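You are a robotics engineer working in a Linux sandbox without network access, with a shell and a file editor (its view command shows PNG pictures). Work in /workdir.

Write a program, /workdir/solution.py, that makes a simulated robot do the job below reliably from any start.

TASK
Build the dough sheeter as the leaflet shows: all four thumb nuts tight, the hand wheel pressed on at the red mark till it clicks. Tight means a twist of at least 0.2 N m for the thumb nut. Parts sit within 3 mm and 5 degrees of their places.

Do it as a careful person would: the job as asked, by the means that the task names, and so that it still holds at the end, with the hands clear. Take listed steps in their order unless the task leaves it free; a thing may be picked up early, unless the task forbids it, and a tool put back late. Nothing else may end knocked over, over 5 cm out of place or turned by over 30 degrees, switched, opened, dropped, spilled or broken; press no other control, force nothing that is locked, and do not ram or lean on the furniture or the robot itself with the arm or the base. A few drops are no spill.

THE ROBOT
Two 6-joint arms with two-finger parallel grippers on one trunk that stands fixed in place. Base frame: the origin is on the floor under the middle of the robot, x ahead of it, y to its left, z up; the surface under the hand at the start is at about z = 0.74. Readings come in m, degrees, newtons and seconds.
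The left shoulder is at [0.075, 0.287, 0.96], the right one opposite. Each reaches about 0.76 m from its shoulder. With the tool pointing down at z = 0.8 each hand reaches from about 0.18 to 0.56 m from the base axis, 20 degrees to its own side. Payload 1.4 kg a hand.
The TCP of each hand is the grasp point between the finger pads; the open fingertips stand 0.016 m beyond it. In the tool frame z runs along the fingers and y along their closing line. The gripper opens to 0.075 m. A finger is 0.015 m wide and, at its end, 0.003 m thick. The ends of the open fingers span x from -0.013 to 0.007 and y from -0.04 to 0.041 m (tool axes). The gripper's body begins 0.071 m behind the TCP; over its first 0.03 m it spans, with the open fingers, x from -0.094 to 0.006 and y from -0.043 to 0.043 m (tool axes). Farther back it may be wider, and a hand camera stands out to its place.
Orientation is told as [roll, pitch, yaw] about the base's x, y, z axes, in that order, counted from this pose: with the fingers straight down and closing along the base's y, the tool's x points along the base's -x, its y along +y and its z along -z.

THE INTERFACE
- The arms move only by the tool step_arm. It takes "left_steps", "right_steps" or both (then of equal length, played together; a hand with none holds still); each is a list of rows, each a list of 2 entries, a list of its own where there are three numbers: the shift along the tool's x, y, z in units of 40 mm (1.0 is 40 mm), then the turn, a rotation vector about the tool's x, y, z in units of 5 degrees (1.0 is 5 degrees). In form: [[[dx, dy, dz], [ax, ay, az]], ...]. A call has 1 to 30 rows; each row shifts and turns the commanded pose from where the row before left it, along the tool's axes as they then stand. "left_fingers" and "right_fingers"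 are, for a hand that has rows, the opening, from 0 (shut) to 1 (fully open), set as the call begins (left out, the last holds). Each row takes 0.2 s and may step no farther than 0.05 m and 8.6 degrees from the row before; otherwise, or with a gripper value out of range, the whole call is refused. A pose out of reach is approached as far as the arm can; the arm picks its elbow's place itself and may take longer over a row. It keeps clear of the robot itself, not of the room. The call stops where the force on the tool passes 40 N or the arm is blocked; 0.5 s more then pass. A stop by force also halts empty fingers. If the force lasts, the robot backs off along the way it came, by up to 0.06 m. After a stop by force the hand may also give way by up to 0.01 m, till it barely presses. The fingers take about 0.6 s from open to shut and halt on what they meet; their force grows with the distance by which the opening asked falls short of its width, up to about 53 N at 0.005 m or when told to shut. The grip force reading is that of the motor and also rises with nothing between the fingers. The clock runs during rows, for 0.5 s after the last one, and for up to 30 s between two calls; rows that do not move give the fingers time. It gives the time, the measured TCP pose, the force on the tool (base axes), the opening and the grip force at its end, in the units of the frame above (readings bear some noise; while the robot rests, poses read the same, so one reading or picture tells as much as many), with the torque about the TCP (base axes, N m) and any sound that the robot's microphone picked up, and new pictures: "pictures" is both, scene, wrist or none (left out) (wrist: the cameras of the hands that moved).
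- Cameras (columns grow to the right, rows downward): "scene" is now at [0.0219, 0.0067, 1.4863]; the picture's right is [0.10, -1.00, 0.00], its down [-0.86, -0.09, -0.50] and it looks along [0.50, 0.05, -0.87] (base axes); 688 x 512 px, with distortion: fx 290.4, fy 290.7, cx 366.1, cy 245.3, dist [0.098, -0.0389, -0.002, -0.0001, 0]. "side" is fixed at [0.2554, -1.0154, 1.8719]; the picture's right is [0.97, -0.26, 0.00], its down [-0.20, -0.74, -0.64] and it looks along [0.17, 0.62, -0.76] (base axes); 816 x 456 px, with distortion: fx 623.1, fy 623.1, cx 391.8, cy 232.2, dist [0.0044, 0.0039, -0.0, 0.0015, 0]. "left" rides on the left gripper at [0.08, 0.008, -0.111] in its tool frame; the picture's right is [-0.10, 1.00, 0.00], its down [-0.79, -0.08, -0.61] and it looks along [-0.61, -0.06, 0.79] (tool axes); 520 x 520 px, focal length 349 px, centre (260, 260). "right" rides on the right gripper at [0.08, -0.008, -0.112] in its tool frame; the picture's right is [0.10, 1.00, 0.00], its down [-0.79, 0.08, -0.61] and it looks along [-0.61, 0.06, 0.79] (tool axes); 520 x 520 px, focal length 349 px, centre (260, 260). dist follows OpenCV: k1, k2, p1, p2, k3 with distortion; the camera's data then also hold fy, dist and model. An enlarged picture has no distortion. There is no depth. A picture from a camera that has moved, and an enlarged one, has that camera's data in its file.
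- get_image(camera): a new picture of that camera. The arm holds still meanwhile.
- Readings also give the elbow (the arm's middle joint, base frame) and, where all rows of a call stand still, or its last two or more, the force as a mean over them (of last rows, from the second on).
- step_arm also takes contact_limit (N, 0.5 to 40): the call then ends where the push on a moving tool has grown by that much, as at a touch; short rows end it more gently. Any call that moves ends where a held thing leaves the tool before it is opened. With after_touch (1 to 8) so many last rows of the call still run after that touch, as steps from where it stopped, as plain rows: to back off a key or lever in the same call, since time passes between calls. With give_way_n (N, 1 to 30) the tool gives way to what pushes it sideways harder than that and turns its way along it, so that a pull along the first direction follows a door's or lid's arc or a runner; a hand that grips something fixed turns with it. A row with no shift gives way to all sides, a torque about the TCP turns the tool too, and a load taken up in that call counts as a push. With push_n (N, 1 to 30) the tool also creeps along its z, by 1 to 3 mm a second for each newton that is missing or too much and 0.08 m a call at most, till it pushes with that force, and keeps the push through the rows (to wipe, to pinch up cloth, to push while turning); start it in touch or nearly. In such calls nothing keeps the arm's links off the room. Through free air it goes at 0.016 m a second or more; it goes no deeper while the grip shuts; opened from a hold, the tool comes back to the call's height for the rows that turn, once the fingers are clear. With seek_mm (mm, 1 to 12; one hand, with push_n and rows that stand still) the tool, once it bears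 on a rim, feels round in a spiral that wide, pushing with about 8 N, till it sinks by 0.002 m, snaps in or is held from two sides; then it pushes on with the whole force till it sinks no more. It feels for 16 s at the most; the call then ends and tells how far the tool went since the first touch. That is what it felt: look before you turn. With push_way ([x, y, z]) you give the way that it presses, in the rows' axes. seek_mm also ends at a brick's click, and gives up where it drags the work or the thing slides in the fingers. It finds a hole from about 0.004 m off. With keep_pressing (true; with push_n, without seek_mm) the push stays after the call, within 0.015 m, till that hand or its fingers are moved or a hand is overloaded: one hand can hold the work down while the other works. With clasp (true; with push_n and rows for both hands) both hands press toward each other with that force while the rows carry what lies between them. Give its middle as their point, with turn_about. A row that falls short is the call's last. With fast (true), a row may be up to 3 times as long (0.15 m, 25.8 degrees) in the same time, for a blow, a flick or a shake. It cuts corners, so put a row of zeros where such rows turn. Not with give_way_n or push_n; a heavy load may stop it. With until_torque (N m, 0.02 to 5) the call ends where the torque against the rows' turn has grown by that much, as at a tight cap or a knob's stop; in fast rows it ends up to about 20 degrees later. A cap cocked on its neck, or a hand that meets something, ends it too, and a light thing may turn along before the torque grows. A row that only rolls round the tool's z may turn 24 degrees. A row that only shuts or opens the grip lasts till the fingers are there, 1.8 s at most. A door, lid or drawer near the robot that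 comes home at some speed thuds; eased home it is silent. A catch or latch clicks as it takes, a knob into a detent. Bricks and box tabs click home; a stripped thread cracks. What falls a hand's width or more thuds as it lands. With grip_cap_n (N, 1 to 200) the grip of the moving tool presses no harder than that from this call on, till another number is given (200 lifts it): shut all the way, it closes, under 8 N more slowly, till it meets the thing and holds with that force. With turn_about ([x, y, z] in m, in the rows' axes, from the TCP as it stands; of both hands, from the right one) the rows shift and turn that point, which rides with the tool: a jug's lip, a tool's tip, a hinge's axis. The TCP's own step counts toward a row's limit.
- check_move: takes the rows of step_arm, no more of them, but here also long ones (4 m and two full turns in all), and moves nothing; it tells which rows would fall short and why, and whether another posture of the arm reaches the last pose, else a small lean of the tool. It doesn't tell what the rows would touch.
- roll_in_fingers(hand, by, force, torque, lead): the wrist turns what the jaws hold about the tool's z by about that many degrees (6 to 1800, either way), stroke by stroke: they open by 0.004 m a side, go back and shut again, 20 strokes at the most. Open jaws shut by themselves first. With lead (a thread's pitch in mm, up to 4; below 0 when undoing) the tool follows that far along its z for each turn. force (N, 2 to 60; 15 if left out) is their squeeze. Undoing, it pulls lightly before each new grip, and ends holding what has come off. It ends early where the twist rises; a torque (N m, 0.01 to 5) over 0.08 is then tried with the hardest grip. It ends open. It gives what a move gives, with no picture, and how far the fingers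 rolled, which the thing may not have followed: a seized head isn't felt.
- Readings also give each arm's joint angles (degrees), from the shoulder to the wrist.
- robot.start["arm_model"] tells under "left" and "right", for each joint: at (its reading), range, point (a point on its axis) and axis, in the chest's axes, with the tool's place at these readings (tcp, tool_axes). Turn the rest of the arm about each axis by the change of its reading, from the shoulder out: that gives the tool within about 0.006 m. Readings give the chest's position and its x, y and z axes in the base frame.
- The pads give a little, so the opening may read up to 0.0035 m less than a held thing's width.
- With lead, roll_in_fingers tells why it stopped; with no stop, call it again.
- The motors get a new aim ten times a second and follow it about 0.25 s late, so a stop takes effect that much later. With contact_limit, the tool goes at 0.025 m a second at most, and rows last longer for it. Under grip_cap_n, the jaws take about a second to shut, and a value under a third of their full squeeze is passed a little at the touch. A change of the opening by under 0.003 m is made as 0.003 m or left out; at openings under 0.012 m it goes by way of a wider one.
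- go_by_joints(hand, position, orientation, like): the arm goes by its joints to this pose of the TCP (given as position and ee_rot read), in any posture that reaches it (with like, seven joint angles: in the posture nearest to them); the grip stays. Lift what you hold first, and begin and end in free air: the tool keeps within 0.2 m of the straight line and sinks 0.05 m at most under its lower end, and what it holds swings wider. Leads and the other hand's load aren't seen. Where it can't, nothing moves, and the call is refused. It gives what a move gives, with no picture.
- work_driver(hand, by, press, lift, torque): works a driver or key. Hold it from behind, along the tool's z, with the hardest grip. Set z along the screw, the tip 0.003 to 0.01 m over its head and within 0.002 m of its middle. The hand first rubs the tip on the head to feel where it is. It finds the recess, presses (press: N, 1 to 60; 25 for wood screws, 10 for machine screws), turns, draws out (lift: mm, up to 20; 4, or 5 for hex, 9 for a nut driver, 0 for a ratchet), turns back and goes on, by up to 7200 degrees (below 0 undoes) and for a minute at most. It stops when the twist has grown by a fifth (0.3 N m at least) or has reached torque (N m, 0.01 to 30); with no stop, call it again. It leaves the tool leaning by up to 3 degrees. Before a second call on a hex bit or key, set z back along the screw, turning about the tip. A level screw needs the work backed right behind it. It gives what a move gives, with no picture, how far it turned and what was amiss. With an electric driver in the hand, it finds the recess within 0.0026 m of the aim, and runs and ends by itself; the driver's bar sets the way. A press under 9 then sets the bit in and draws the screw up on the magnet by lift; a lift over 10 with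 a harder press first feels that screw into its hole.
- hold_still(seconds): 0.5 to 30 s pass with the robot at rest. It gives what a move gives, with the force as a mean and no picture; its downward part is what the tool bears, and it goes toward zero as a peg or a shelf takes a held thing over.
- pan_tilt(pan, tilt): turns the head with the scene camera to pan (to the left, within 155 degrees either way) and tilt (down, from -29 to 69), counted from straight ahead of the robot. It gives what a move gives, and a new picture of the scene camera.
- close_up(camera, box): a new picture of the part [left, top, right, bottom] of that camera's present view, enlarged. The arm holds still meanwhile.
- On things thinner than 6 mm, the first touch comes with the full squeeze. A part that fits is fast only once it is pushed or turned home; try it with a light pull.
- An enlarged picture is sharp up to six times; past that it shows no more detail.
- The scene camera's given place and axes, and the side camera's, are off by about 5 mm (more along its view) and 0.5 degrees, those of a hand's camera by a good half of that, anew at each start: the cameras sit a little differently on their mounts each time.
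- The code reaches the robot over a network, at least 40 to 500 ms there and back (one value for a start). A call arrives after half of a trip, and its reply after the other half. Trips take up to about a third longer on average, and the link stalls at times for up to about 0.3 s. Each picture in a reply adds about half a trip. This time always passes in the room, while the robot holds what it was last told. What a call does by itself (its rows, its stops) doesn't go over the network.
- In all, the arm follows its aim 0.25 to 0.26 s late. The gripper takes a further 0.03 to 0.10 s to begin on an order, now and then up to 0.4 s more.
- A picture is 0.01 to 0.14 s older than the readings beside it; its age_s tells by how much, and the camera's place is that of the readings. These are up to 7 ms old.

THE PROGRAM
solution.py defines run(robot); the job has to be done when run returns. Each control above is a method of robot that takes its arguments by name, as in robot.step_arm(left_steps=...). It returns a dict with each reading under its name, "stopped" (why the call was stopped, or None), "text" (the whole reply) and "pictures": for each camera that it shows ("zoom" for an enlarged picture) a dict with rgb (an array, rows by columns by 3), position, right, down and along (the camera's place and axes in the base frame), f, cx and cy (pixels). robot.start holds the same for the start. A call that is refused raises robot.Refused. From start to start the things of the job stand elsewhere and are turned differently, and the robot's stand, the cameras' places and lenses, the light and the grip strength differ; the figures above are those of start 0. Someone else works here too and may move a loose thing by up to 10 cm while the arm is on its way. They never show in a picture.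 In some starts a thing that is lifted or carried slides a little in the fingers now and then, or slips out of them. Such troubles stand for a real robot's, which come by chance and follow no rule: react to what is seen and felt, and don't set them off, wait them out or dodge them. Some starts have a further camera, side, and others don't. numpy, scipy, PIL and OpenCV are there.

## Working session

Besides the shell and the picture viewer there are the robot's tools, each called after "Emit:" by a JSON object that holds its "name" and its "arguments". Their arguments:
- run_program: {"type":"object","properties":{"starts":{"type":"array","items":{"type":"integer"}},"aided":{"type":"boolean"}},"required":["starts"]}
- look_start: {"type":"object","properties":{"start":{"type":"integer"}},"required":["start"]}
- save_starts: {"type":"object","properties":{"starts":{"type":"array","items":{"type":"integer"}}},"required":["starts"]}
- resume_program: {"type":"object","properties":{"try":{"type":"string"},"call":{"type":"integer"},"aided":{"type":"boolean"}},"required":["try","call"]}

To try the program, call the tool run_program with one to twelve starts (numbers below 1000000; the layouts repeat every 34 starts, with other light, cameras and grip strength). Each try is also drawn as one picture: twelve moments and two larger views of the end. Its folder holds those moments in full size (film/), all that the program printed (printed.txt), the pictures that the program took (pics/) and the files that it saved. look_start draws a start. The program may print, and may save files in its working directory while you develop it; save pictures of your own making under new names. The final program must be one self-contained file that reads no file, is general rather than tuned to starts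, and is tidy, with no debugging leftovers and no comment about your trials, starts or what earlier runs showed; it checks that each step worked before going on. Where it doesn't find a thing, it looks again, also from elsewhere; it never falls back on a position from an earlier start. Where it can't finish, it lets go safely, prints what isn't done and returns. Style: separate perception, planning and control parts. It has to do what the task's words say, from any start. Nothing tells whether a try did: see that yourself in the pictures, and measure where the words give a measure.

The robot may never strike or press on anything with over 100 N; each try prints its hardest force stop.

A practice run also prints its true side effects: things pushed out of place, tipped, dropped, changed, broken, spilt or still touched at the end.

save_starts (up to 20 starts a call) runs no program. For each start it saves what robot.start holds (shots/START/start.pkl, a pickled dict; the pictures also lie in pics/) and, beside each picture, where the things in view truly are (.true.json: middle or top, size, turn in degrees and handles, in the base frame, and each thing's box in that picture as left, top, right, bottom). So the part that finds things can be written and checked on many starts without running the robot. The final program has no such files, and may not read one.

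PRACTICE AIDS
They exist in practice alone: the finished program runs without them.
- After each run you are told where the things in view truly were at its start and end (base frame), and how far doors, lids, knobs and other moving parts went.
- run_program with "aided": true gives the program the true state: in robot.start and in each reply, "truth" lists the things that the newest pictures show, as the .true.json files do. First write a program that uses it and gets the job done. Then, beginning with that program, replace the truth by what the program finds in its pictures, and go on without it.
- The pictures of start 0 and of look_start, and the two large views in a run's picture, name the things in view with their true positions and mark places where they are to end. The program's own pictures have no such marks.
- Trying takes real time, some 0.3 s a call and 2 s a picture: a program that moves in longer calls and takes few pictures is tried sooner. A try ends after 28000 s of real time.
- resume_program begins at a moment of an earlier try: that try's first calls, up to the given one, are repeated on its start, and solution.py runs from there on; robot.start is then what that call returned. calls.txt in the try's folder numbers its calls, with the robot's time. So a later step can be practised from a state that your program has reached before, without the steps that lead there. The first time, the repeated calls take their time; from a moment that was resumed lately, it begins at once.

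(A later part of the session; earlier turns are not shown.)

```bash
cd /workdir; ls; wc -l src/*.py dev/*; cat src/a_geom.py src/b_parts.py
```

```text
dev
pics
runs
shots
solution.py
src
start0
    245 src/a_geom.py
     97 src/b_parts.py
    137 src/c_robot.py
    214 src/d_vision.py
    184 src/e_survey.py
    253 src/f_track.py
    279 src/g_plan.py
    104 src/h_control.py
    237 src/i_job.py
      0 dev/__pycache__
   1750 dev/_all.py
     25 dev/core.py
     77 dev/harness.py
     38 dev/kin.py
      4 dev/lg.sh
     16 dev/main_dev.py
     17 dev/mk.sh
     56 dev/models0.py
      5 dev/ov.py
     26 dev/p1.py
     11 dev/sheet.py
     38 dev/t1.py
     37 dev/t10.py
     76 dev/t2.py
     10 dev/t3.py
     16 dev/t4.py
     30 dev/t5.py
     31 dev/t6.py
     31 dev/t7.py
     36 dev/t8.py
     67 dev/t9.py
     48 dev/xlib.py
   4195 total
import collections
import functools
import itertools

import cv2
import numpy as np
from scipy.linalg import block_diag
from scipy.spatial.transform import Rotation

MM = 0.001
DEG = np.pi / 180
TABLE_Z = 0.74
SIDE = {'left': 1, 'right': -1}
TOOL_DOWN = np.diag([-1.0, 1.0, -1.0])
UP = np.array([0.0, 0.0, 1.0])


# ======================================================================================
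# Geometry
# ======================================================================================

def rot_x(a):
    c, s = np.cos(a), np.sin(a)
    return np.array([[1, 0, 0], [0, c, -s], [0, s, c]])


def rot_y(a):
    c, s = np.cos(a), np.sin(a)
    return np.array([[c, 0, s], [0, 1, 0], [-s, 0, c]])


def rot_z(a):
    c, s = np.cos(a), np.sin(a)
    return np.array([[c, -s, 0], [s, c, 0], [0, 0, 1]])


def rot_of(vector):
    return cv2.Rodrigues(np.array(vector, float))[0]


def vector_of(rot):
    return Rotation.from_matrix(rot).as_rotvec()


def frame(at=(0, 0, 0), rot=None):
    pose = np.eye(4)
    pose[:3, 3] = at
    if rot is not None:
        pose[:3, :3] = rot
    return pose


def flat(x, y, yaw, z=TABLE_Z):
    return frame((x, y, z), rot_z(yaw))


def inverse(pose):
    return frame(-pose[:3, :3].T @ pose[:3, 3], pose[:3, :3].T)


def carry(pose, points):
    return np.asarray(points, float) @ pose[:3, :3].T + pose[:3, 3]


def shifted(pose, by):
    return frame(pose[:3, 3] + by, pose[:3, :3])


def nudged(pose, twist):
    """The pose shifted by twist[:3] and turned by twist[3:] about its own origin (outer axes)."""
    return frame(pose[:3, 3] + twist[:3], rot_of(twist[3:]) @ pose[:3, :3])


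def twist_between(a, b):
    return np.r_[b[:3, 3] - a[:3, 3], vector_of(b[:3, :3] @ a[:3, :3].T)]


def gap_between(a, b):
    twist = twist_between(a, b)
    return np.linalg.norm(twist[:3]), np.linalg.norm(twist[3:])


def yaw_of(pose):
    return np.arctan2(pose[1, 0], pose[0, 0])


def wrapped(angle, period=2 * np.pi):
    return (angle + period / 2) % period - period / 2


def unit(v):
    return v / np.maximum(np.linalg.norm(v, axis=-1, keepdims=True), 1e-12)


def corner_distance(a, b):
    return np.hypot(np.maximum(a, 0), np.maximum(b, 0)) + np.minimum(np.maximum(a, b), 0)


class Shape:
    """A rigid thing made of boxes and cylinders, with the edges that a camera sees on it. Sizes are given in mm."""

    def __init__(self, spacing=2.0):
        self.spacing = spacing * MM
        self.boxes, self.cylinders, self.hoops = [], [], []
        self.points, self.tangents = np.zeros((0, 3)), np.zeros((0, 3))
        self.flanks = []
        self.low, self.high = np.full(3, np.inf), np.full(3, -np.inf)

    def _steps(self, length):
        n = max(1, int(round(length / self.spacing)))
        return (np.arange(n) + 0.5) / n

    def _add_edge(self, points, tangents):
        self.points = np.vstack([self.points, points])
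        self.tangents = np.vstack([self.tangents, np.broadcast_to(tangents, points.shape)])

    def _grow(self, low, high):
        self.low, self.high = np.minimum(self.low, low), np.maximum(self.high, high)

    def line(self, a, b):
        a, b = np.array(a) * MM, np.array(b) * MM
        self._add_edge(a + self._steps(np.linalg.norm(b - a))[:, None] * (b - a), unit(b - a))
        return self

    def loop(self, corners):
        for a, b in zip(corners, corners[1:] + corners[:1]):
            self.line(a, b)
        return self

    def rectangle(self, x0, x1, y0, y1, z):
        return self.loop([(x0, y0, z), (x1, y0, z), (x1, y1, z), (x0, y1, z)])

    def ring(self, centre, radius, axis=2):
        u, v = np.eye(3)[(axis + 1) % 3], np.eye(3)[(axis + 2) % 3]
        a = 2 * np.pi * self._steps(max(2 * np.pi * radius * MM, 16 * self.spacing))[:, None]
        self._add_edge((np.array(centre) + radius * (np.cos(a) * u + np.sin(a) * v)) * MM, np.cos(a) * v - np.sin(a) * u)
        return self

    def box(self, x0, x1, y0, y1, z0, z1, edges=True):
        self.boxes.append((np.array([x0, y0, z0]) * MM, np.array([x1, y1, z1]) * MM))
        self._grow(*self.boxes[-1])
        if edges:
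            self.rectangle(x0, x1, y0, y1, z0).rectangle(x0, x1, y0, y1, z1)
            for x, y in itertools.product((x0, x1), (y0, y1)):
                self.line((x, y, z0), (x, y, z1))
        return self

    def cylinder(self, foot, radius, length, axis=2, rings=(0, 1), solid=True):
        along = np.eye(3)[axis]
        for end in rings:
            self.ring(np.array(foot) + end * length * along, radius, axis)
        foot, radius, length = np.array(foot) * MM, radius * MM, length * MM
        self.flanks.append((foot + self._steps(length)[:, None] * length * along, radius, axis))
        self._grow(foot - radius * (1 - along), foot + radius * (1 - along) + length * along)
        if solid:
            self.cylinders.append((foot, radius, length, axis))
        return self

    def hoop(self, radius, half, z0, z1):
        """A solid ring about the z axis, without edges of its own."""
        self.hoops.append(np.array([radius, half, z0, z1]) * MM)
        self._grow(np.array([-radius - half, -radius - half, z0]) * MM, np.array([radius + half, radius + half, z1]) * MM)
        return self

    def edges(self, eye):
        """Points and tangents of the sharp edges, and of the round parts' outlines as seen from eye."""
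        points, tangents = [self.points], [self.tangents]
        for spine, radius, axis in self.flanks:
            along = np.eye(3)[axis]
            out = (eye - spine[0]) * (1 - along)
            k = radius / max(np.linalg.norm(out), radius * 1.01)
            for sign in (-1, 1):
                points.append(spine + radius * (k * unit(out) + sign * np.sqrt(1 - k * k) * np.cross(along, unit(out))))
                tangents.append(np.broadcast_to(along, spine.shape))
        return np.vstack(points), np.vstack(tangents)

    def hides(self, eye, points, skin=0.15 * MM):
        """Which of the points lie behind this shape as seen from eye."""
        ray = points - eye
        ray[np.abs(ray) < 1e-9] = 1e-9

        def slab(low, high, rays):
            a, b = (low - eye) / rays, (high - eye) / rays
            return np.minimum(a, b), np.maximum(a, b)

        enter, leave = slab(self.low, self.high, ray)
        near = np.flatnonzero(np.maximum(enter.max(1), 0) < np.minimum(leave.min(1), 1))
        hidden = np.zeros(len(points), bool)
        if not len(near):
            return hidden
        ray = ray[near]
        for low, high in self.boxes:
            enter, leave = slab(low + skin, high - skin, ray)
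            hidden[near] |= np.maximum(enter.max(1), 0) < np.minimum(leave.min(1), 1)
        for foot, radius, length, axis in self.cylinders:
            across = 1 - np.eye(3)[axis]
            o, d = (eye - foot) * across, ray * across
            a, b = (d * d).sum(1), d @ o
            square = b * b - a * (o @ o - (radius - skin) ** 2)
            root = np.sqrt(np.maximum(square, 0))
            enter, leave = slab(foot + skin, foot + length - skin, ray)
            hidden[near] |= (square > 0) & (np.maximum(np.maximum((-b - root) / a, enter[:, axis]), 0)
                                            < np.minimum(np.minimum((root - b) / a, leave[:, axis]), 1))
        for radius, half, z0, z1 in self.hoops:
            for z in np.linspace(z0 + MM, z1 - MM, 3):
                t = (z - eye[2]) / ray[:, 2]
                hidden[near] |= (t > 0) & (t < 1) & (np.abs(np.hypot(*(eye[:2] + t[:, None] * ray[:, :2]).T) - radius) < half)
        return hidden

    def distance(self, points):
        """Signed distance of the points from the shape."""
        best = np.full(len(points), np.inf)
        for low, high in self.boxes:
            q = np.maximum(low - points, points - high)
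            best = np.minimum(best, np.linalg.norm(np.maximum(q, 0), axis=1) + np.minimum(q.max(1), 0))
        for foot, radius, length, axis in self.cylinders:
            d = points - foot
            best = np.minimum(best, corner_distance(np.hypot(d[:, (axis + 1) % 3], d[:, (axis + 2) % 3]) - radius,
                                                    np.maximum(-d[:, axis], d[:, axis] - length)))
        for radius, half, z0, z1 in self.hoops:
            best = np.minimum(best, corner_distance(np.abs(np.hypot(points[:, 0], points[:, 1]) - radius) - half,
                                                    np.maximum(z0 - points[:, 2], points[:, 2] - z1)))
        return best

    def skin(self):
        """Points on the surface, close enough to each other to draw the shape into a height map."""
        def steps(a, b):
            return np.linspace(a, b, int(np.ceil((b - a) / (1.8 * MM))) + 1)

        def grid(*values):
            return np.stack(np.meshgrid(*values), -1).reshape(-1, len(values))

        def round_part(foot, radii, heights, axis):
            r, a, h = grid(radii, steps(0, 2 * np.pi * max(radii)) / max(radii), heights).T
            return foot + np.roll(np.column_stack([h, r * np.cos(a), r * np.sin(a)]), axis, 1)

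        parts = []
        for low, high in self.boxes:
            parts += [grid(*[(low[i], high[i]) if i == face else steps(low[i], high[i]) for i in range(3)]) for face in range(3)]
        for foot, radius, length, axis in self.cylinders:
            parts += [round_part(foot, [radius], steps(0, length), axis), round_part(foot, steps(0, radius), (0, length), axis)]
        for radius, half, z0, z1 in self.hoops:
            parts.append(round_part(0, steps(radius - half, radius + half), steps(z0, z1), 2))
        return np.vstack(parts).astype(np.float32)


# ======================================================================================
# The kit: shapes (long side along x, foot at z = 0) and places on the base
# ======================================================================================

CORNERS = list(itertools.product((-1, 1), (-1, 1)))
PLATE_TOP = 12
STUD_X, STUD_Y, STUD_TOP = 28, 105, 128
POST_X, POST_Y, POST_TOP, PIN_TOP = 56, 55, 52, 60


def base_shape():
    shape = Shape(3).box(-89.6, 89.6, -129.5, 129.5, 0, 10.5).box(-87, 87, -127, 127, 0, PLATE_TOP, False)
    shape.rectangle(-82, -50, -125.5, -93.5, PLATE_TOP)
    shape.spacing = 1.5 * MM
    for a, b in CORNERS:
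        shape.cylinder((a * POST_X, b * POST_Y, PLATE_TOP), 11, POST_TOP - PLATE_TOP - 0.3, rings=(1,))
        shape.cylinder((a * POST_X, b * POST_Y, POST_TOP), 3.9, PIN_TOP - POST_TOP - 2, rings=())
        shape.cylinder((a * STUD_X, b * STUD_Y, PLATE_TOP), 5, 108 - PLATE_TOP, rings=())
        shape.cylinder((a * STUD_X, b * STUD_Y, 109), 4, STUD_TOP - 110, rings=())
        shape.ring((a * STUD_X, b * STUD_Y, STUD_TOP), 3)
    return shape


def block_shape():
    shape = Shape(1.5).box(-40, 40, -12, 12, 0, 21, False).rectangle(-40, 40, -12, 12, 0)
    for a in (-1, 1):
        shape.box(*sorted((a * 7.8, a * 40)), -12, 12, 0, 36, False).ring((a * STUD_X, 0, 36), 5.2)
        shape.loop([(a * 8.2, -12, 36), (a * 40, -12, 36), (a * 40, 12, 36), (a * 8.2, 12, 36)])
        shape.line((-4, a * 12, 21), (4, a * 12, 21))
        for b in (-12, 12):
            shape.line((a * 40, b, 0), (a * 40, b, 36)).line((a * 7.8, b, 25), (a * 7.8, b, 34))
    return shape


def bar_shape(height):
    shape = Shape(1.5).box(-39.8, 39.8, -11.8, 11.8, 0.25, height - 0.25)
    return shape.ring((STUD_X, 0, height), 5.4).ring((-STUD_X, 0, height), 5.4)


def board_shape():
    shape = Shape(2).box(-85, 85, -29, 29, 0, 8, False).rectangle(-85, 85, -29, 29, 0.3)
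    for a in (-1, 1):
        lip = sorted((a * 85, a * 77.2))
        shape.box(*lip, -29, 29, 8, 18, False).rectangle(*lip, -29, 29, 17.7).ring((a * POST_Y, 0, 7.9), 4.4)
        shape.line((a * 77.2, -29, 8), (a * 77.2, 29, 8)).line((-77, a * 29, 7.8), (77, a * 29, 7.8))
        for b in (-29, 29):
            shape.line((a * 85, b, 0), (a * 85, b, 18))
    return shape


def guard_shape():
    shape = Shape(2.5).box(-120, 120, -42, 42, 0.2, 3.8).box(-44.3, 44.3, -7.9, 7.9, 4, 27)
    for a, b in CORNERS:
        shape.ring((a * STUD_Y, b * STUD_X, 4), 5.3)
    return shape


def nut_shape():
    return Shape(1.5).cylinder((0, 0, 4), 13.1, 10).cylinder((0, 0, 0), 8.3, 4, rings=(0,)).ring((0, 0, 14), 4)


def roller_shape(driven):
    """A roller's origin lies on its axis; the red collar is at +x."""
    shape = Shape(2.5).cylinder((-90.5, 0, 0), 20, 181, 0).cylinder((-120.5, 0, 0), 6.9, 30, 0, rings=(0,))
    shape.cylinder((90.5, 0, 0), 6.9, 30, 0, rings=() if driven else (1,))
    if driven:
        shape.cylinder((120.5, 0, 0), 10.8, 9, 0).cylinder((129.5, 0, 0), 6.9, 19.5, 0, rings=(1,))
    return shape


def wheel_shape():
    shape = Shape(2).ring((0, 0, 10.6), 49.1).ring((0, 0, 2), 49.9).ring((0, 0, 10.6), 39).ring((0, 0, 2), 39)
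    shape.cylinder((0, 0, 0), 13.5, 25.3, rings=(1,)).cylinder((44, 0, 16), 8.2, 27, rings=(1,))
    for k, side in itertools.product(range(3), (-4.5, 4.5)):
        shape.line(rot_z(k * 120 * DEG) @ (15, side, 8.3), rot_z(k * 120 * DEG) @ (38, side, 8.3))
    shape.box(0, 40, -4.4, 4.4, 1, 8.2, False)
    return shape.hoop(44.5, 5.2, 1, 11)


def cradle_shape():
    shape = Shape(3).box(-60, 60, -64, 64, 0, 6, False)
    for y in (-61, -18, 18, 61):
        shape.box(-60, 60, y - 3, y + 3, 0, 14, False)
    return shape


def leaflet_shape():
    """The leaflet's face; it stands on its -x edge and leans back."""
    return Shape(6).box(0, 298, -210, 210, -3, 0, False).rectangle(0, 298, -210, 210, 0)


LEAFLET_LEAN = frame((0, 0, 2 * MM), rot_y(-60 * DEG))
SHAPES = {'base': base_shape(), 'cradle': cradle_shape(), 'block': block_shape(), 'spacer': bar_shape(8), 'clamp': bar_shape(16),
          'board': board_shape(), 'guard': guard_shape(), 'nut': nut_shape(), 'wheel': wheel_shape(),
          'plain': roller_shape(False), 'drive': roller_shape(True), 'leaflet': leaflet_shape()}wc: dev/__pycache__: Is a directory
```

```bash
cd /workdir; cat src/c_robot.py src/d_vision.py
```

```text
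# ======================================================================================
# The robot: arm kinematics and the shape of a hand
# ======================================================================================

JOINT_LOW = np.array([-148, -40, 2, -88, -88, -118]) * DEG
JOINT_HIGH = np.array([148, 118, 168, 88, 88, 118]) * DEG
UPPER_ARM, FOREARM, WRIST_LINK = 0.264, np.array([-0.06, 0, 0.245]), 0.074
SHOULDER_OUT, WRIST_TO_TCP = 0.02, np.array([-0.044, 0, -0.1663])
FULL_OPENING = 0.075
INWARD_SWING = 68 * DEG
BODY_CORNER = np.array([0.15, 0.42, 0.87])
HAND_BALLS = np.array([(0, 0, 0, 53), (-44, 0, -85, 80), (-44, 0, -166, 102)]) * MM


def turns_about(axis, angles):
    c, s, i, j = np.cos(angles), np.sin(angles), (axis + 1) % 3, (axis + 2) % 3
    rot = np.zeros(np.shape(angles) + (3, 3))
    rot[..., axis, axis], rot[..., i, i], rot[..., j, j], rot[..., j, i], rot[..., i, j] = 1, c, c, s, -s
    return rot


def frames(at, rot):
    poses = np.zeros(np.broadcast_shapes(at.shape[:-1], rot.shape[:-2]) + (4, 4))
    poses[..., :3, :3], poses[..., :3, 3], poses[..., 3, 3] = rot, at, 1
    return poses


def arm_root(hand):
    return np.array([0.06, 0.3 * SIDE[hand], 0.96])


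def read_joints(hand, reading):
    a, s = reading[hand + '_joint angles'], -SIDE[hand]
    return np.array([s * a[0], a[1], a[3], a[4], s * (a[5] - 90), s * a[6]]) * DEG


def read_pose(hand, reading):
    roll, pitch, yaw = np.array(reading[hand + '_ee_rot']) * DEG
    return frame(reading[hand + '_position'], rot_z(yaw) @ rot_y(pitch) @ rot_x(roll) @ TOOL_DOWN)


Chain = collections.namedtuple('Chain', 'tool pivots axes')


def arm_chain(hand, q):
    """The tool's pose, and a point and the direction of each joint's axis, for one or many sets of joint angles."""
    swing = turns_about(2, q[..., 0])
    upper = swing @ turns_about(1, q[..., 1])
    fore = upper @ turns_about(1, q[..., 2])
    link = fore @ turns_about(1, q[..., 3] - np.pi)
    wrist = link @ turns_about(0, -q[..., 4])
    grip = wrist @ turns_about(2, -q[..., 5])
    shoulder = arm_root(hand) + SHOULDER_OUT * swing[..., 0]
    elbow = shoulder + UPPER_ARM * upper[..., 2]
    knuckle = elbow + fore @ FOREARM
    centre = knuckle - WRIST_LINK * link[..., 2]
    side = swing[..., 1]
    return Chain(frames(centre + grip @ WRIST_TO_TCP, grip @ TOOL_DOWN),
                 np.stack([arm_root(hand) + 0 * shoulder, shoulder, elbow, knuckle, centre, centre], -2),
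                 np.stack([swing[..., 2], side, side, side, -link[..., 0], -wrist[..., 2]], -2))


def arm_joints(hand, poses):
    """Joint angles for one or many tool poses, and how much farther (m) the arm could stretch there."""
    grip = poses[..., :3, :3] @ TOOL_DOWN
    centre = poses[..., :3, 3] - grip @ WRIST_TO_TCP - arm_root(hand)
    swing = np.arctan2(centre[..., 1], centre[..., 0])
    grip = turns_about(2, -swing) @ grip
    sideways, pitch = np.arcsin(np.clip(grip[..., 1, 2], -1, 1)), np.arctan2(grip[..., 0, 2], grip[..., 2, 2])
    grip = turns_about(0, sideways) @ turns_about(1, -pitch) @ grip
    out = np.hypot(centre[..., 0], centre[..., 1]) - SHOULDER_OUT + WRIST_LINK * np.sin(pitch)
    rise = centre[..., 2] + WRIST_LINK * np.cos(pitch)
    fore, span = np.linalg.norm(FOREARM), np.hypot(out, rise)
    bend = np.arccos(np.clip((span ** 2 - UPPER_ARM ** 2 - fore ** 2) / (2 * UPPER_ARM * fore), -1, 1))
    shoulder = np.arctan2(out, rise) - np.arctan2(fore * np.sin(bend), UPPER_ARM + fore * np.cos(bend))
    elbow = bend - np.arctan2(FOREARM[0], FOREARM[2])
    roll = -np.arctan2(grip[..., 1, 0], grip[..., 0, 0])
    return np.stack([swing, shoulder, elbow, wrapped(pitch + np.pi - shoulder - elbow), sideways, roll], -1), UPPER_ARM + fore - span


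def body_clearance(poses):
    """How far a hand at these tool poses stays from the robot's own body."""
    points = poses[..., None, :3, 3] + np.einsum('...ij,kj->...ki', poses[..., :3, :3], HAND_BALLS[:, :3])
    outside = np.maximum(np.stack([points[..., 0], np.abs(points[..., 1]), points[..., 2]], -1) - BODY_CORNER, 0)
    return (np.linalg.norm(outside, axis=-1) - HAND_BALLS[:, 3]).min(-1)


def tool_turned(yaw=0.0, tilt=0.0, lean=0.0):
    """Fingers down and closing across yaw; tilt lowers the camera's side, lean tips the tool along its closing line."""
    return rot_z(yaw) @ rot_x(lean) @ rot_y(-tilt) @ TOOL_DOWN


# The finger on the tool's +y side with the grip shut (mm): its outer and its inner outline as the hand camera sees them.
FINGER_OUTER = [(7.7, 1.9, 14.5), (7.9, 3.6, 3.9), (7.6, 5.8, -7.4), (8, 6.7, -13.7), (8.3, 16.4, -37.3), (9.1, 22.7, -54.7)]
FINGER_INNER = [(7.9, 0.2, 15.9), (-4.1, 0.1, 15.8), (-8.2, 0.1, 11.4), (-17, 0, 0.9), (-27.3, 0.7, -10.8), (-39.2, 1.1, -27)]
FINGER_ROOT = [(-72, 1, -58), (9, 1, -70), (9, 27, -70), (9, 27, -58)]
BALL = unit(np.array([v for v in itertools.product((-3, -1, 1, 3), repeat=3) if np.abs(v).max() == 3], float))
SLIDE_EDGE = np.array([(8, -80, -56), (8, 80, -56)]) * MM


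def both_fingers(points, opening):
    points = np.array(points) * MM + (0, opening / 2, 0)
    return [points, points * (1, -1, 1)]


def finger_outlines(opening):
    shape = Shape(2)
    for outline in both_fingers(FINGER_OUTER, opening) + both_fingers(FINGER_INNER, opening):
        for a, b in zip(outline[:-1] / MM, outline[1:] / MM):
            shape.line(a, b)
    return shape


def span(a, b, step):
    return np.linspace(a, b, max(2, int(np.ceil(abs(b - a) / step)) + 1))


@functools.lru_cache(64)
def hand_points(hand, opening_mm):
    """Points all over the side of a hand that can meet something (tool frame); the fingers' ends come first."""
    points = []
    for z in (16, 11, 5, -2, -10, -18, -26, -34, -42, -50, -57):
        back = np.interp(z, (-57, -45, -27, 1, 16), (-88, -64, -41, -18, -5))
        thick = np.interp(z, (-57, -37, -14, 4, 16), (24, 17, 7.5, 4, 2.5))
        points += [(x, s * (opening_mm / 2 + y), z) for x in span(back, 8, 7) for y in span(0, thick, 9) for s in (-1, 1)]
    wide = max(45, opening_mm / 2 + 25)
    points += [(x, y, -57) for x in span(-94, 8, 9) for y in span(-wide, wide, 9)]
    for z in (-66, -75, -84, -93, -101):
        half = wide if z > -80 else 45
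        points += [(x, y, z) for x in (-94, 8) for y in span(-half, half, 9)]
        points += [(x, y, z) for x in span(-94, 8, 9) for y in (-half, half)]
    points += [(-44 + 33 * np.cos(a), 33 * np.sin(a), z) for a in np.arange(12) * 30 * DEG for z in span(-112, -170, 15)]
    y = 8 * SIDE[hand]
    points += [(x, y + s, -120 - (80 - x) * 0.15) for x in span(-10, 75, 8) for s in (-5, 5)]
    return np.vstack([points, (84, y, -116) + 23 * BALL]) * MM


# ======================================================================================
# Perception: fitting shapes to the edges in a picture
# ======================================================================================

class View:
    """A picture without distortion; pose is the camera's place as best known (x right, y down, z along)."""

    def __init__(self, picture, pose=None):
        self.rgb = picture['rgb']
        self.f, self.centre = picture['f'], np.array([picture['cx'], picture['cy']]) - 0.5
        self.given = frame(picture['position'], Rotation.from_matrix(
            np.column_stack([picture['right'], picture['down'], picture['along']])).as_matrix())
        self.pose = self.given if pose is None else pose
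        self.size = np.array(self.rgb.shape[1::-1])
        self.smooth = cv2.GaussianBlur(self.rgb.astype(np.float32), (0, 0), 0.8)
        self.floor = 0.2 * float(np.percentile(self.smooth[::4, ::4].mean(2), 85)) + 5
        self.blind = np.zeros(self.rgb.shape[:2], bool)
        self.maps, self.shares = (None, None), {}

    def pixels(self, local):
        return self.centre + self.f * local[..., :2] / np.maximum(local[..., 2:], 1e-3)

    def project(self, points):
        return self.pixels(carry(inverse(self.pose), points))

    def shows(self, pixels, border=3):
        inside = ((pixels >= border) & (pixels < self.size - 1 - border)).all(-1)
        column, row = np.moveaxis(np.clip(np.rint(pixels), 0, self.size - 1).astype(int), -1, 0)
        return inside & ~self.blind[row, column]

    def sample(self, image, pixels):
        pixels = pixels.astype(np.float32)
        return cv2.remap(image, pixels[..., 0], pixels[..., 1], cv2.INTER_LINEAR, borderMode=cv2.BORDER_REPLICATE)

    def visible_edges(self, bodies, others=(), most=900):
        """Edge points, tangents and owners of the bodies, (shape, pose) pairs, that nothing hides."""
        eye, camera = self.pose[:3, 3], inverse(self.pose)
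        found = [np.zeros((0, 7))]
        for k, (shape, at) in enumerate(bodies):
            p, t = shape.edges(carry(inverse(at), eye))
            found.append(np.column_stack([carry(at, p), t @ at[:3, :3].T, np.full(len(p), k)]))
        found = np.vstack(found)
        local = carry(camera, found[:, :3])
        end_on = np.abs((unit(found[:, :3] - eye) * found[:, 3:6]).sum(1)) > 0.97
        found = thinned(found[(local[:, 2] > 0.02) & self.shows(self.pixels(local)) & ~end_on], 2 * most)
        for shape, at in list(bodies) + list(others):
            back = inverse(at)
            found = found[~shape.hides(carry(back, eye), carry(back, found[:, :3]))]
        found = thinned(found, most)
        return found[:, :3], found[:, 3:6], found[:, 6].astype(int)

    def normals(self, local, tangents):
        along = unit(self.pixels(local + 1e-4 * tangents) - self.pixels(local))
        return along[:, ::-1] * (-1, 1)

    def contrast(self, pixels, normals, reach):
        """Relative contrast across each edge at whole-pixel offsets from -reach to reach."""
        offsets = np.arange(-reach - 1, reach + 2)
        line = pixels[:, None] + offsets[None, :, None] * normals[:, None]
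        along = (normals[:, ::-1] * (-1, 1))[:, None]
        before, here, after = (self.sample(self.smooth, line + k * along) for k in (-1.5, 0, 1.5))
        mean = (before + here + after) / 3
        across = np.linalg.norm(mean[:, 2:] - mean[:, :-2], axis=2) / 2
        sideways = np.linalg.norm(after - before, axis=2)[:, 1:-1] / 3
        level = cv2.blur(mean.mean(2), (7, 1))[:, 1:-1] + self.floor
        return np.maximum(across - sideways, 0) / level * self.shows(line[:, 1:-1], 1)

    def match(self, pixels, normals, spread):
        """For each edge point the offset to the most likely edge in the picture, and a weight."""
        reach = int(np.ceil(2.5 * spread)) + 1
        c = self.contrast(pixels, normals, reach)
        left, mid, right = c[:, :-2], c[:, 1:-1], c[:, 2:]
        peak = (mid >= left) & (mid > right) & (mid > 0.02) & (left > 0) & (right > 0)
        offset = np.arange(1 - reach, reach) + 0.5 * (left - right) / np.minimum(left - 2 * mid + right, -1e-9) * peak
        strength = np.minimum(mid / 0.1, 1) * peak
        best = np.argmax(np.sqrt(np.minimum(mid, 0.25)) * strength * np.exp(-0.5 * (offset / spread) ** 2), 1)
        rows = np.arange(len(c))
        return offset[rows, best], strength[rows, best]

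    def edge_maps(self, blur):
        """Contrast of the picture across edges of twelve directions, widened by blur pixels."""
        if self.maps[0] != blur:
            dx, dy = (cv2.Sobel(self.smooth, cv2.CV_32F, *d, ksize=3) / 8 for d in ((1, 0), (0, 1)))
            level = cv2.blur(self.smooth.mean(2), (7, 7)) + self.floor
            xx, xy, yy = (dx * dx).sum(2), (dx * dy).sum(2), (dy * dy).sum(2)
            strength = np.minimum(np.sqrt(xx + yy) / level / 0.12, 1) * ~self.blind
            angle = 0.5 * np.arctan2(2 * xy, xx - yy)
            ways = ((strength * np.exp(3 * np.cos(2 * angle - k * np.pi / 6) - 3)).astype(np.float32) for k in range(12))
            self.maps = blur, np.array([cv2.GaussianBlur(w, (0, 0), blur) - 0.7 * cv2.blur(w, (int(12 * blur) | 1,) * 2)
                                        for w in ways])
        return self.maps[1]

    def slopes(self, local, normals, pivot):
        """How the edge points move across their edges with a twist about pivot (camera axes)."""
        z = local[:, 2:]
        pull = self.f / z * np.column_stack([normals, -(normals * local[:, :2]).sum(1, keepdims=True) / z])
        return np.stack([pull, np.cross(local - pivot, pull)], 1)

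    def agreement(self, bodies, others=(), within=1.5):
        """For each body, how many of its visible edge points lie on an edge of the picture, and how many there are."""
        points, tangents, owner = self.visible_edges(bodies, others, 1500)
        hits = np.zeros(len(points))
        if len(points):
            local = carry(inverse(self.pose), points)
            offset, weight = self.match(self.pixels(local), self.normals(local, tangents @ self.pose[:3, :3]), within)
            hits = (np.abs(offset) < within) * np.minimum(2 * weight, 1)
        return np.bincount(owner, hits, len(bodies)), np.bincount(owner, minlength=len(bodies))

    def share(self, bodies, others=(), within=1.5):
        hits, counts = self.agreement(bodies, others, within)
        return hits.sum() / (counts.sum() + 5)


def thinned(rows, most):
    return rows if len(rows) <= most else rows[np.linspace(0, len(rows) - 1, most).astype(int)]


def twist_pose(twist):
    return frame(twist[:3], rot_of(twist[3:]))


Fit = collections.namedtuple('Fit', 'motion covariance poses')


def fit_edges(views, bodies, others, pivot, sigma, slack=None, start=None, spreads=(5, 3, 2, 1.3)):
    """Lays the bodies on the edges in the views.

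    They move as one group by a twist in the axes of the frame pivot, whose expected sizes (or covariance) sigma gives;
    where slack gives such sizes for each body, each also moves by itself in its own axes. The answer holds the group's
    motion (a pose to apply from the left), the covariance of its twist, and the bodies' poses before that motion.
    """
    sizes = block_diag(*(np.linalg.cholesky(s) if np.ndim(s) == 2 else np.diag(np.maximum(s, 1e-7))
                         for s in [sigma] + list(slack or ())))
    twists = np.zeros(len(sizes))
    if start is not None:
        twists[:6] = start
    normal = np.eye(len(sizes))

    def state():
        own = [at @ twist_pose(twists[6 * k + 6:6 * k + 12]) if slack else at for k, (_, at) in enumerate(bodies)]
        return pivot @ twist_pose(twists[:6]) @ inverse(pivot), own

    def measure(view, points, tangents, owner, spread):
        motion, own = state()
        to_camera = inverse(view.pose) @ motion
        each = (to_camera @ np.array(own))[owner]
        local = np.einsum('nij,nj->ni', each[:, :3, :3], points) + each[:, :3, 3]
        normals = view.normals(local, np.einsum('nij,nj->ni', each[:, :3, :3], tangents))
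        slopes = np.zeros((len(points), len(sizes) // 6, 2, 3))
        group = to_camera @ pivot
        slopes[:, 0] = view.slopes(local, normals, group[:3, 3]) @ view.pose[:3, :3].T @ pivot[:3, :3]
        if slack:
            slopes[np.arange(len(points)), owner + 1] = view.slopes(local, normals, each[:, :3, 3]) @ each[:, :3, :3]
        return (slopes.reshape(len(points), -1) @ sizes, *view.match(view.pixels(local), normals, spread))

    for spread in spreads:
        motion, own = state()
        now = [(shape, motion @ at) for (shape, _), at in zip(bodies, own)]
        back = np.array([inverse(at) for _, at in now])
        seen = []
        for view in views:
            points, tangents, owner = view.visible_edges(now, others)
            if len(points) >= 8:
                seen.append((view, np.einsum('nij,nj->ni', back[owner, :3, :3], points) + back[owner, :3, 3],
                             np.einsum('nij,nj->ni', back[owner, :3, :3], tangents), owner))
        for _ in range(3 if seen else 0):
            slopes, offset, strength = (np.concatenate(x) for x in zip(*(measure(*one, spread) for one in seen)))
            step = np.zeros(len(sizes))
            for _ in range(3):
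                weight = strength / (1 + ((offset - slopes @ step) / (0.7 * spread)) ** 2) ** 2 / (2 + spread ** 2)
                normal = slopes.T @ (slopes * weight[:, None]) + np.eye(len(sizes))
                step = np.linalg.solve(normal, slopes.T @ (weight * offset) - np.linalg.solve(sizes, twists))
            twists += sizes @ step
    motion, own = state()
    return Fit(motion, (sizes @ np.linalg.solve(normal, sizes.T))[:6, :6], own)


def search_twist(view, bodies, others, pivot, twists, blur, keep=3):
    """Of many candidate twists (as in fit_edges), the few distinct ones whose edges fall best on the picture's."""
    points, tangents, _ = view.visible_edges(bodies, others, 300)
    if len(points) < 8:
        return [np.zeros(6)]
    maps = view.edge_maps(blur)
    points, tangents = carry(inverse(pivot), points), tangents @ pivot[:3, :3]
    to_camera = inverse(view.pose) @ pivot
    scores = np.zeros(len(twists))
    turns, group = np.unique(twists[:, 3:], axis=0, return_inverse=True)
    for k, turn in enumerate(turns):
        rows = np.flatnonzero(group.ravel() == k)
        turned = to_camera @ frame(rot=rot_of(turn))
        local = carry(turned, points)
        normals = view.normals(local, tangents @ turned[:3, :3].T)
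        way = np.rint(np.arctan2(normals[:, 1], normals[:, 0]) / np.pi * 12).astype(int) % 12
        pixels = view.pixels(local[None] + (twists[rows, :3] @ to_camera[:3, :3].T)[:, None])
        inside = ((pixels >= 0) & (pixels < view.size - 1)).all(2)
        pixels = np.clip(np.rint(pixels), 0, view.size - 1).astype(int)
        scores[rows] = (maps[way[None], pixels[..., 1], pixels[..., 0]] * inside).mean(1)
    chosen, seen = [], []
    for k in np.argsort(-scores)[:400]:
        pixels = view.pixels(carry(to_camera @ frame(twists[k, :3], rot_of(twists[k, 3:])), points[::8]))
        if all(np.linalg.norm(pixels - other, axis=1).mean() > 3 * blur for other in seen):
            chosen.append(twists[k])
            seen.append(pixels)
            if len(chosen) == keep:
                break
    return chosen


def twist_grid(*spans):
    """All combinations of six spans, each a pair (reach, step) or None."""
    values = [[0.0] if s is None else np.arange(-int(s[0] / s[1]), int(s[0] / s[1]) + 1) * s[1] for s in spans]
    return np.array(list(itertools.product(*values)))
```

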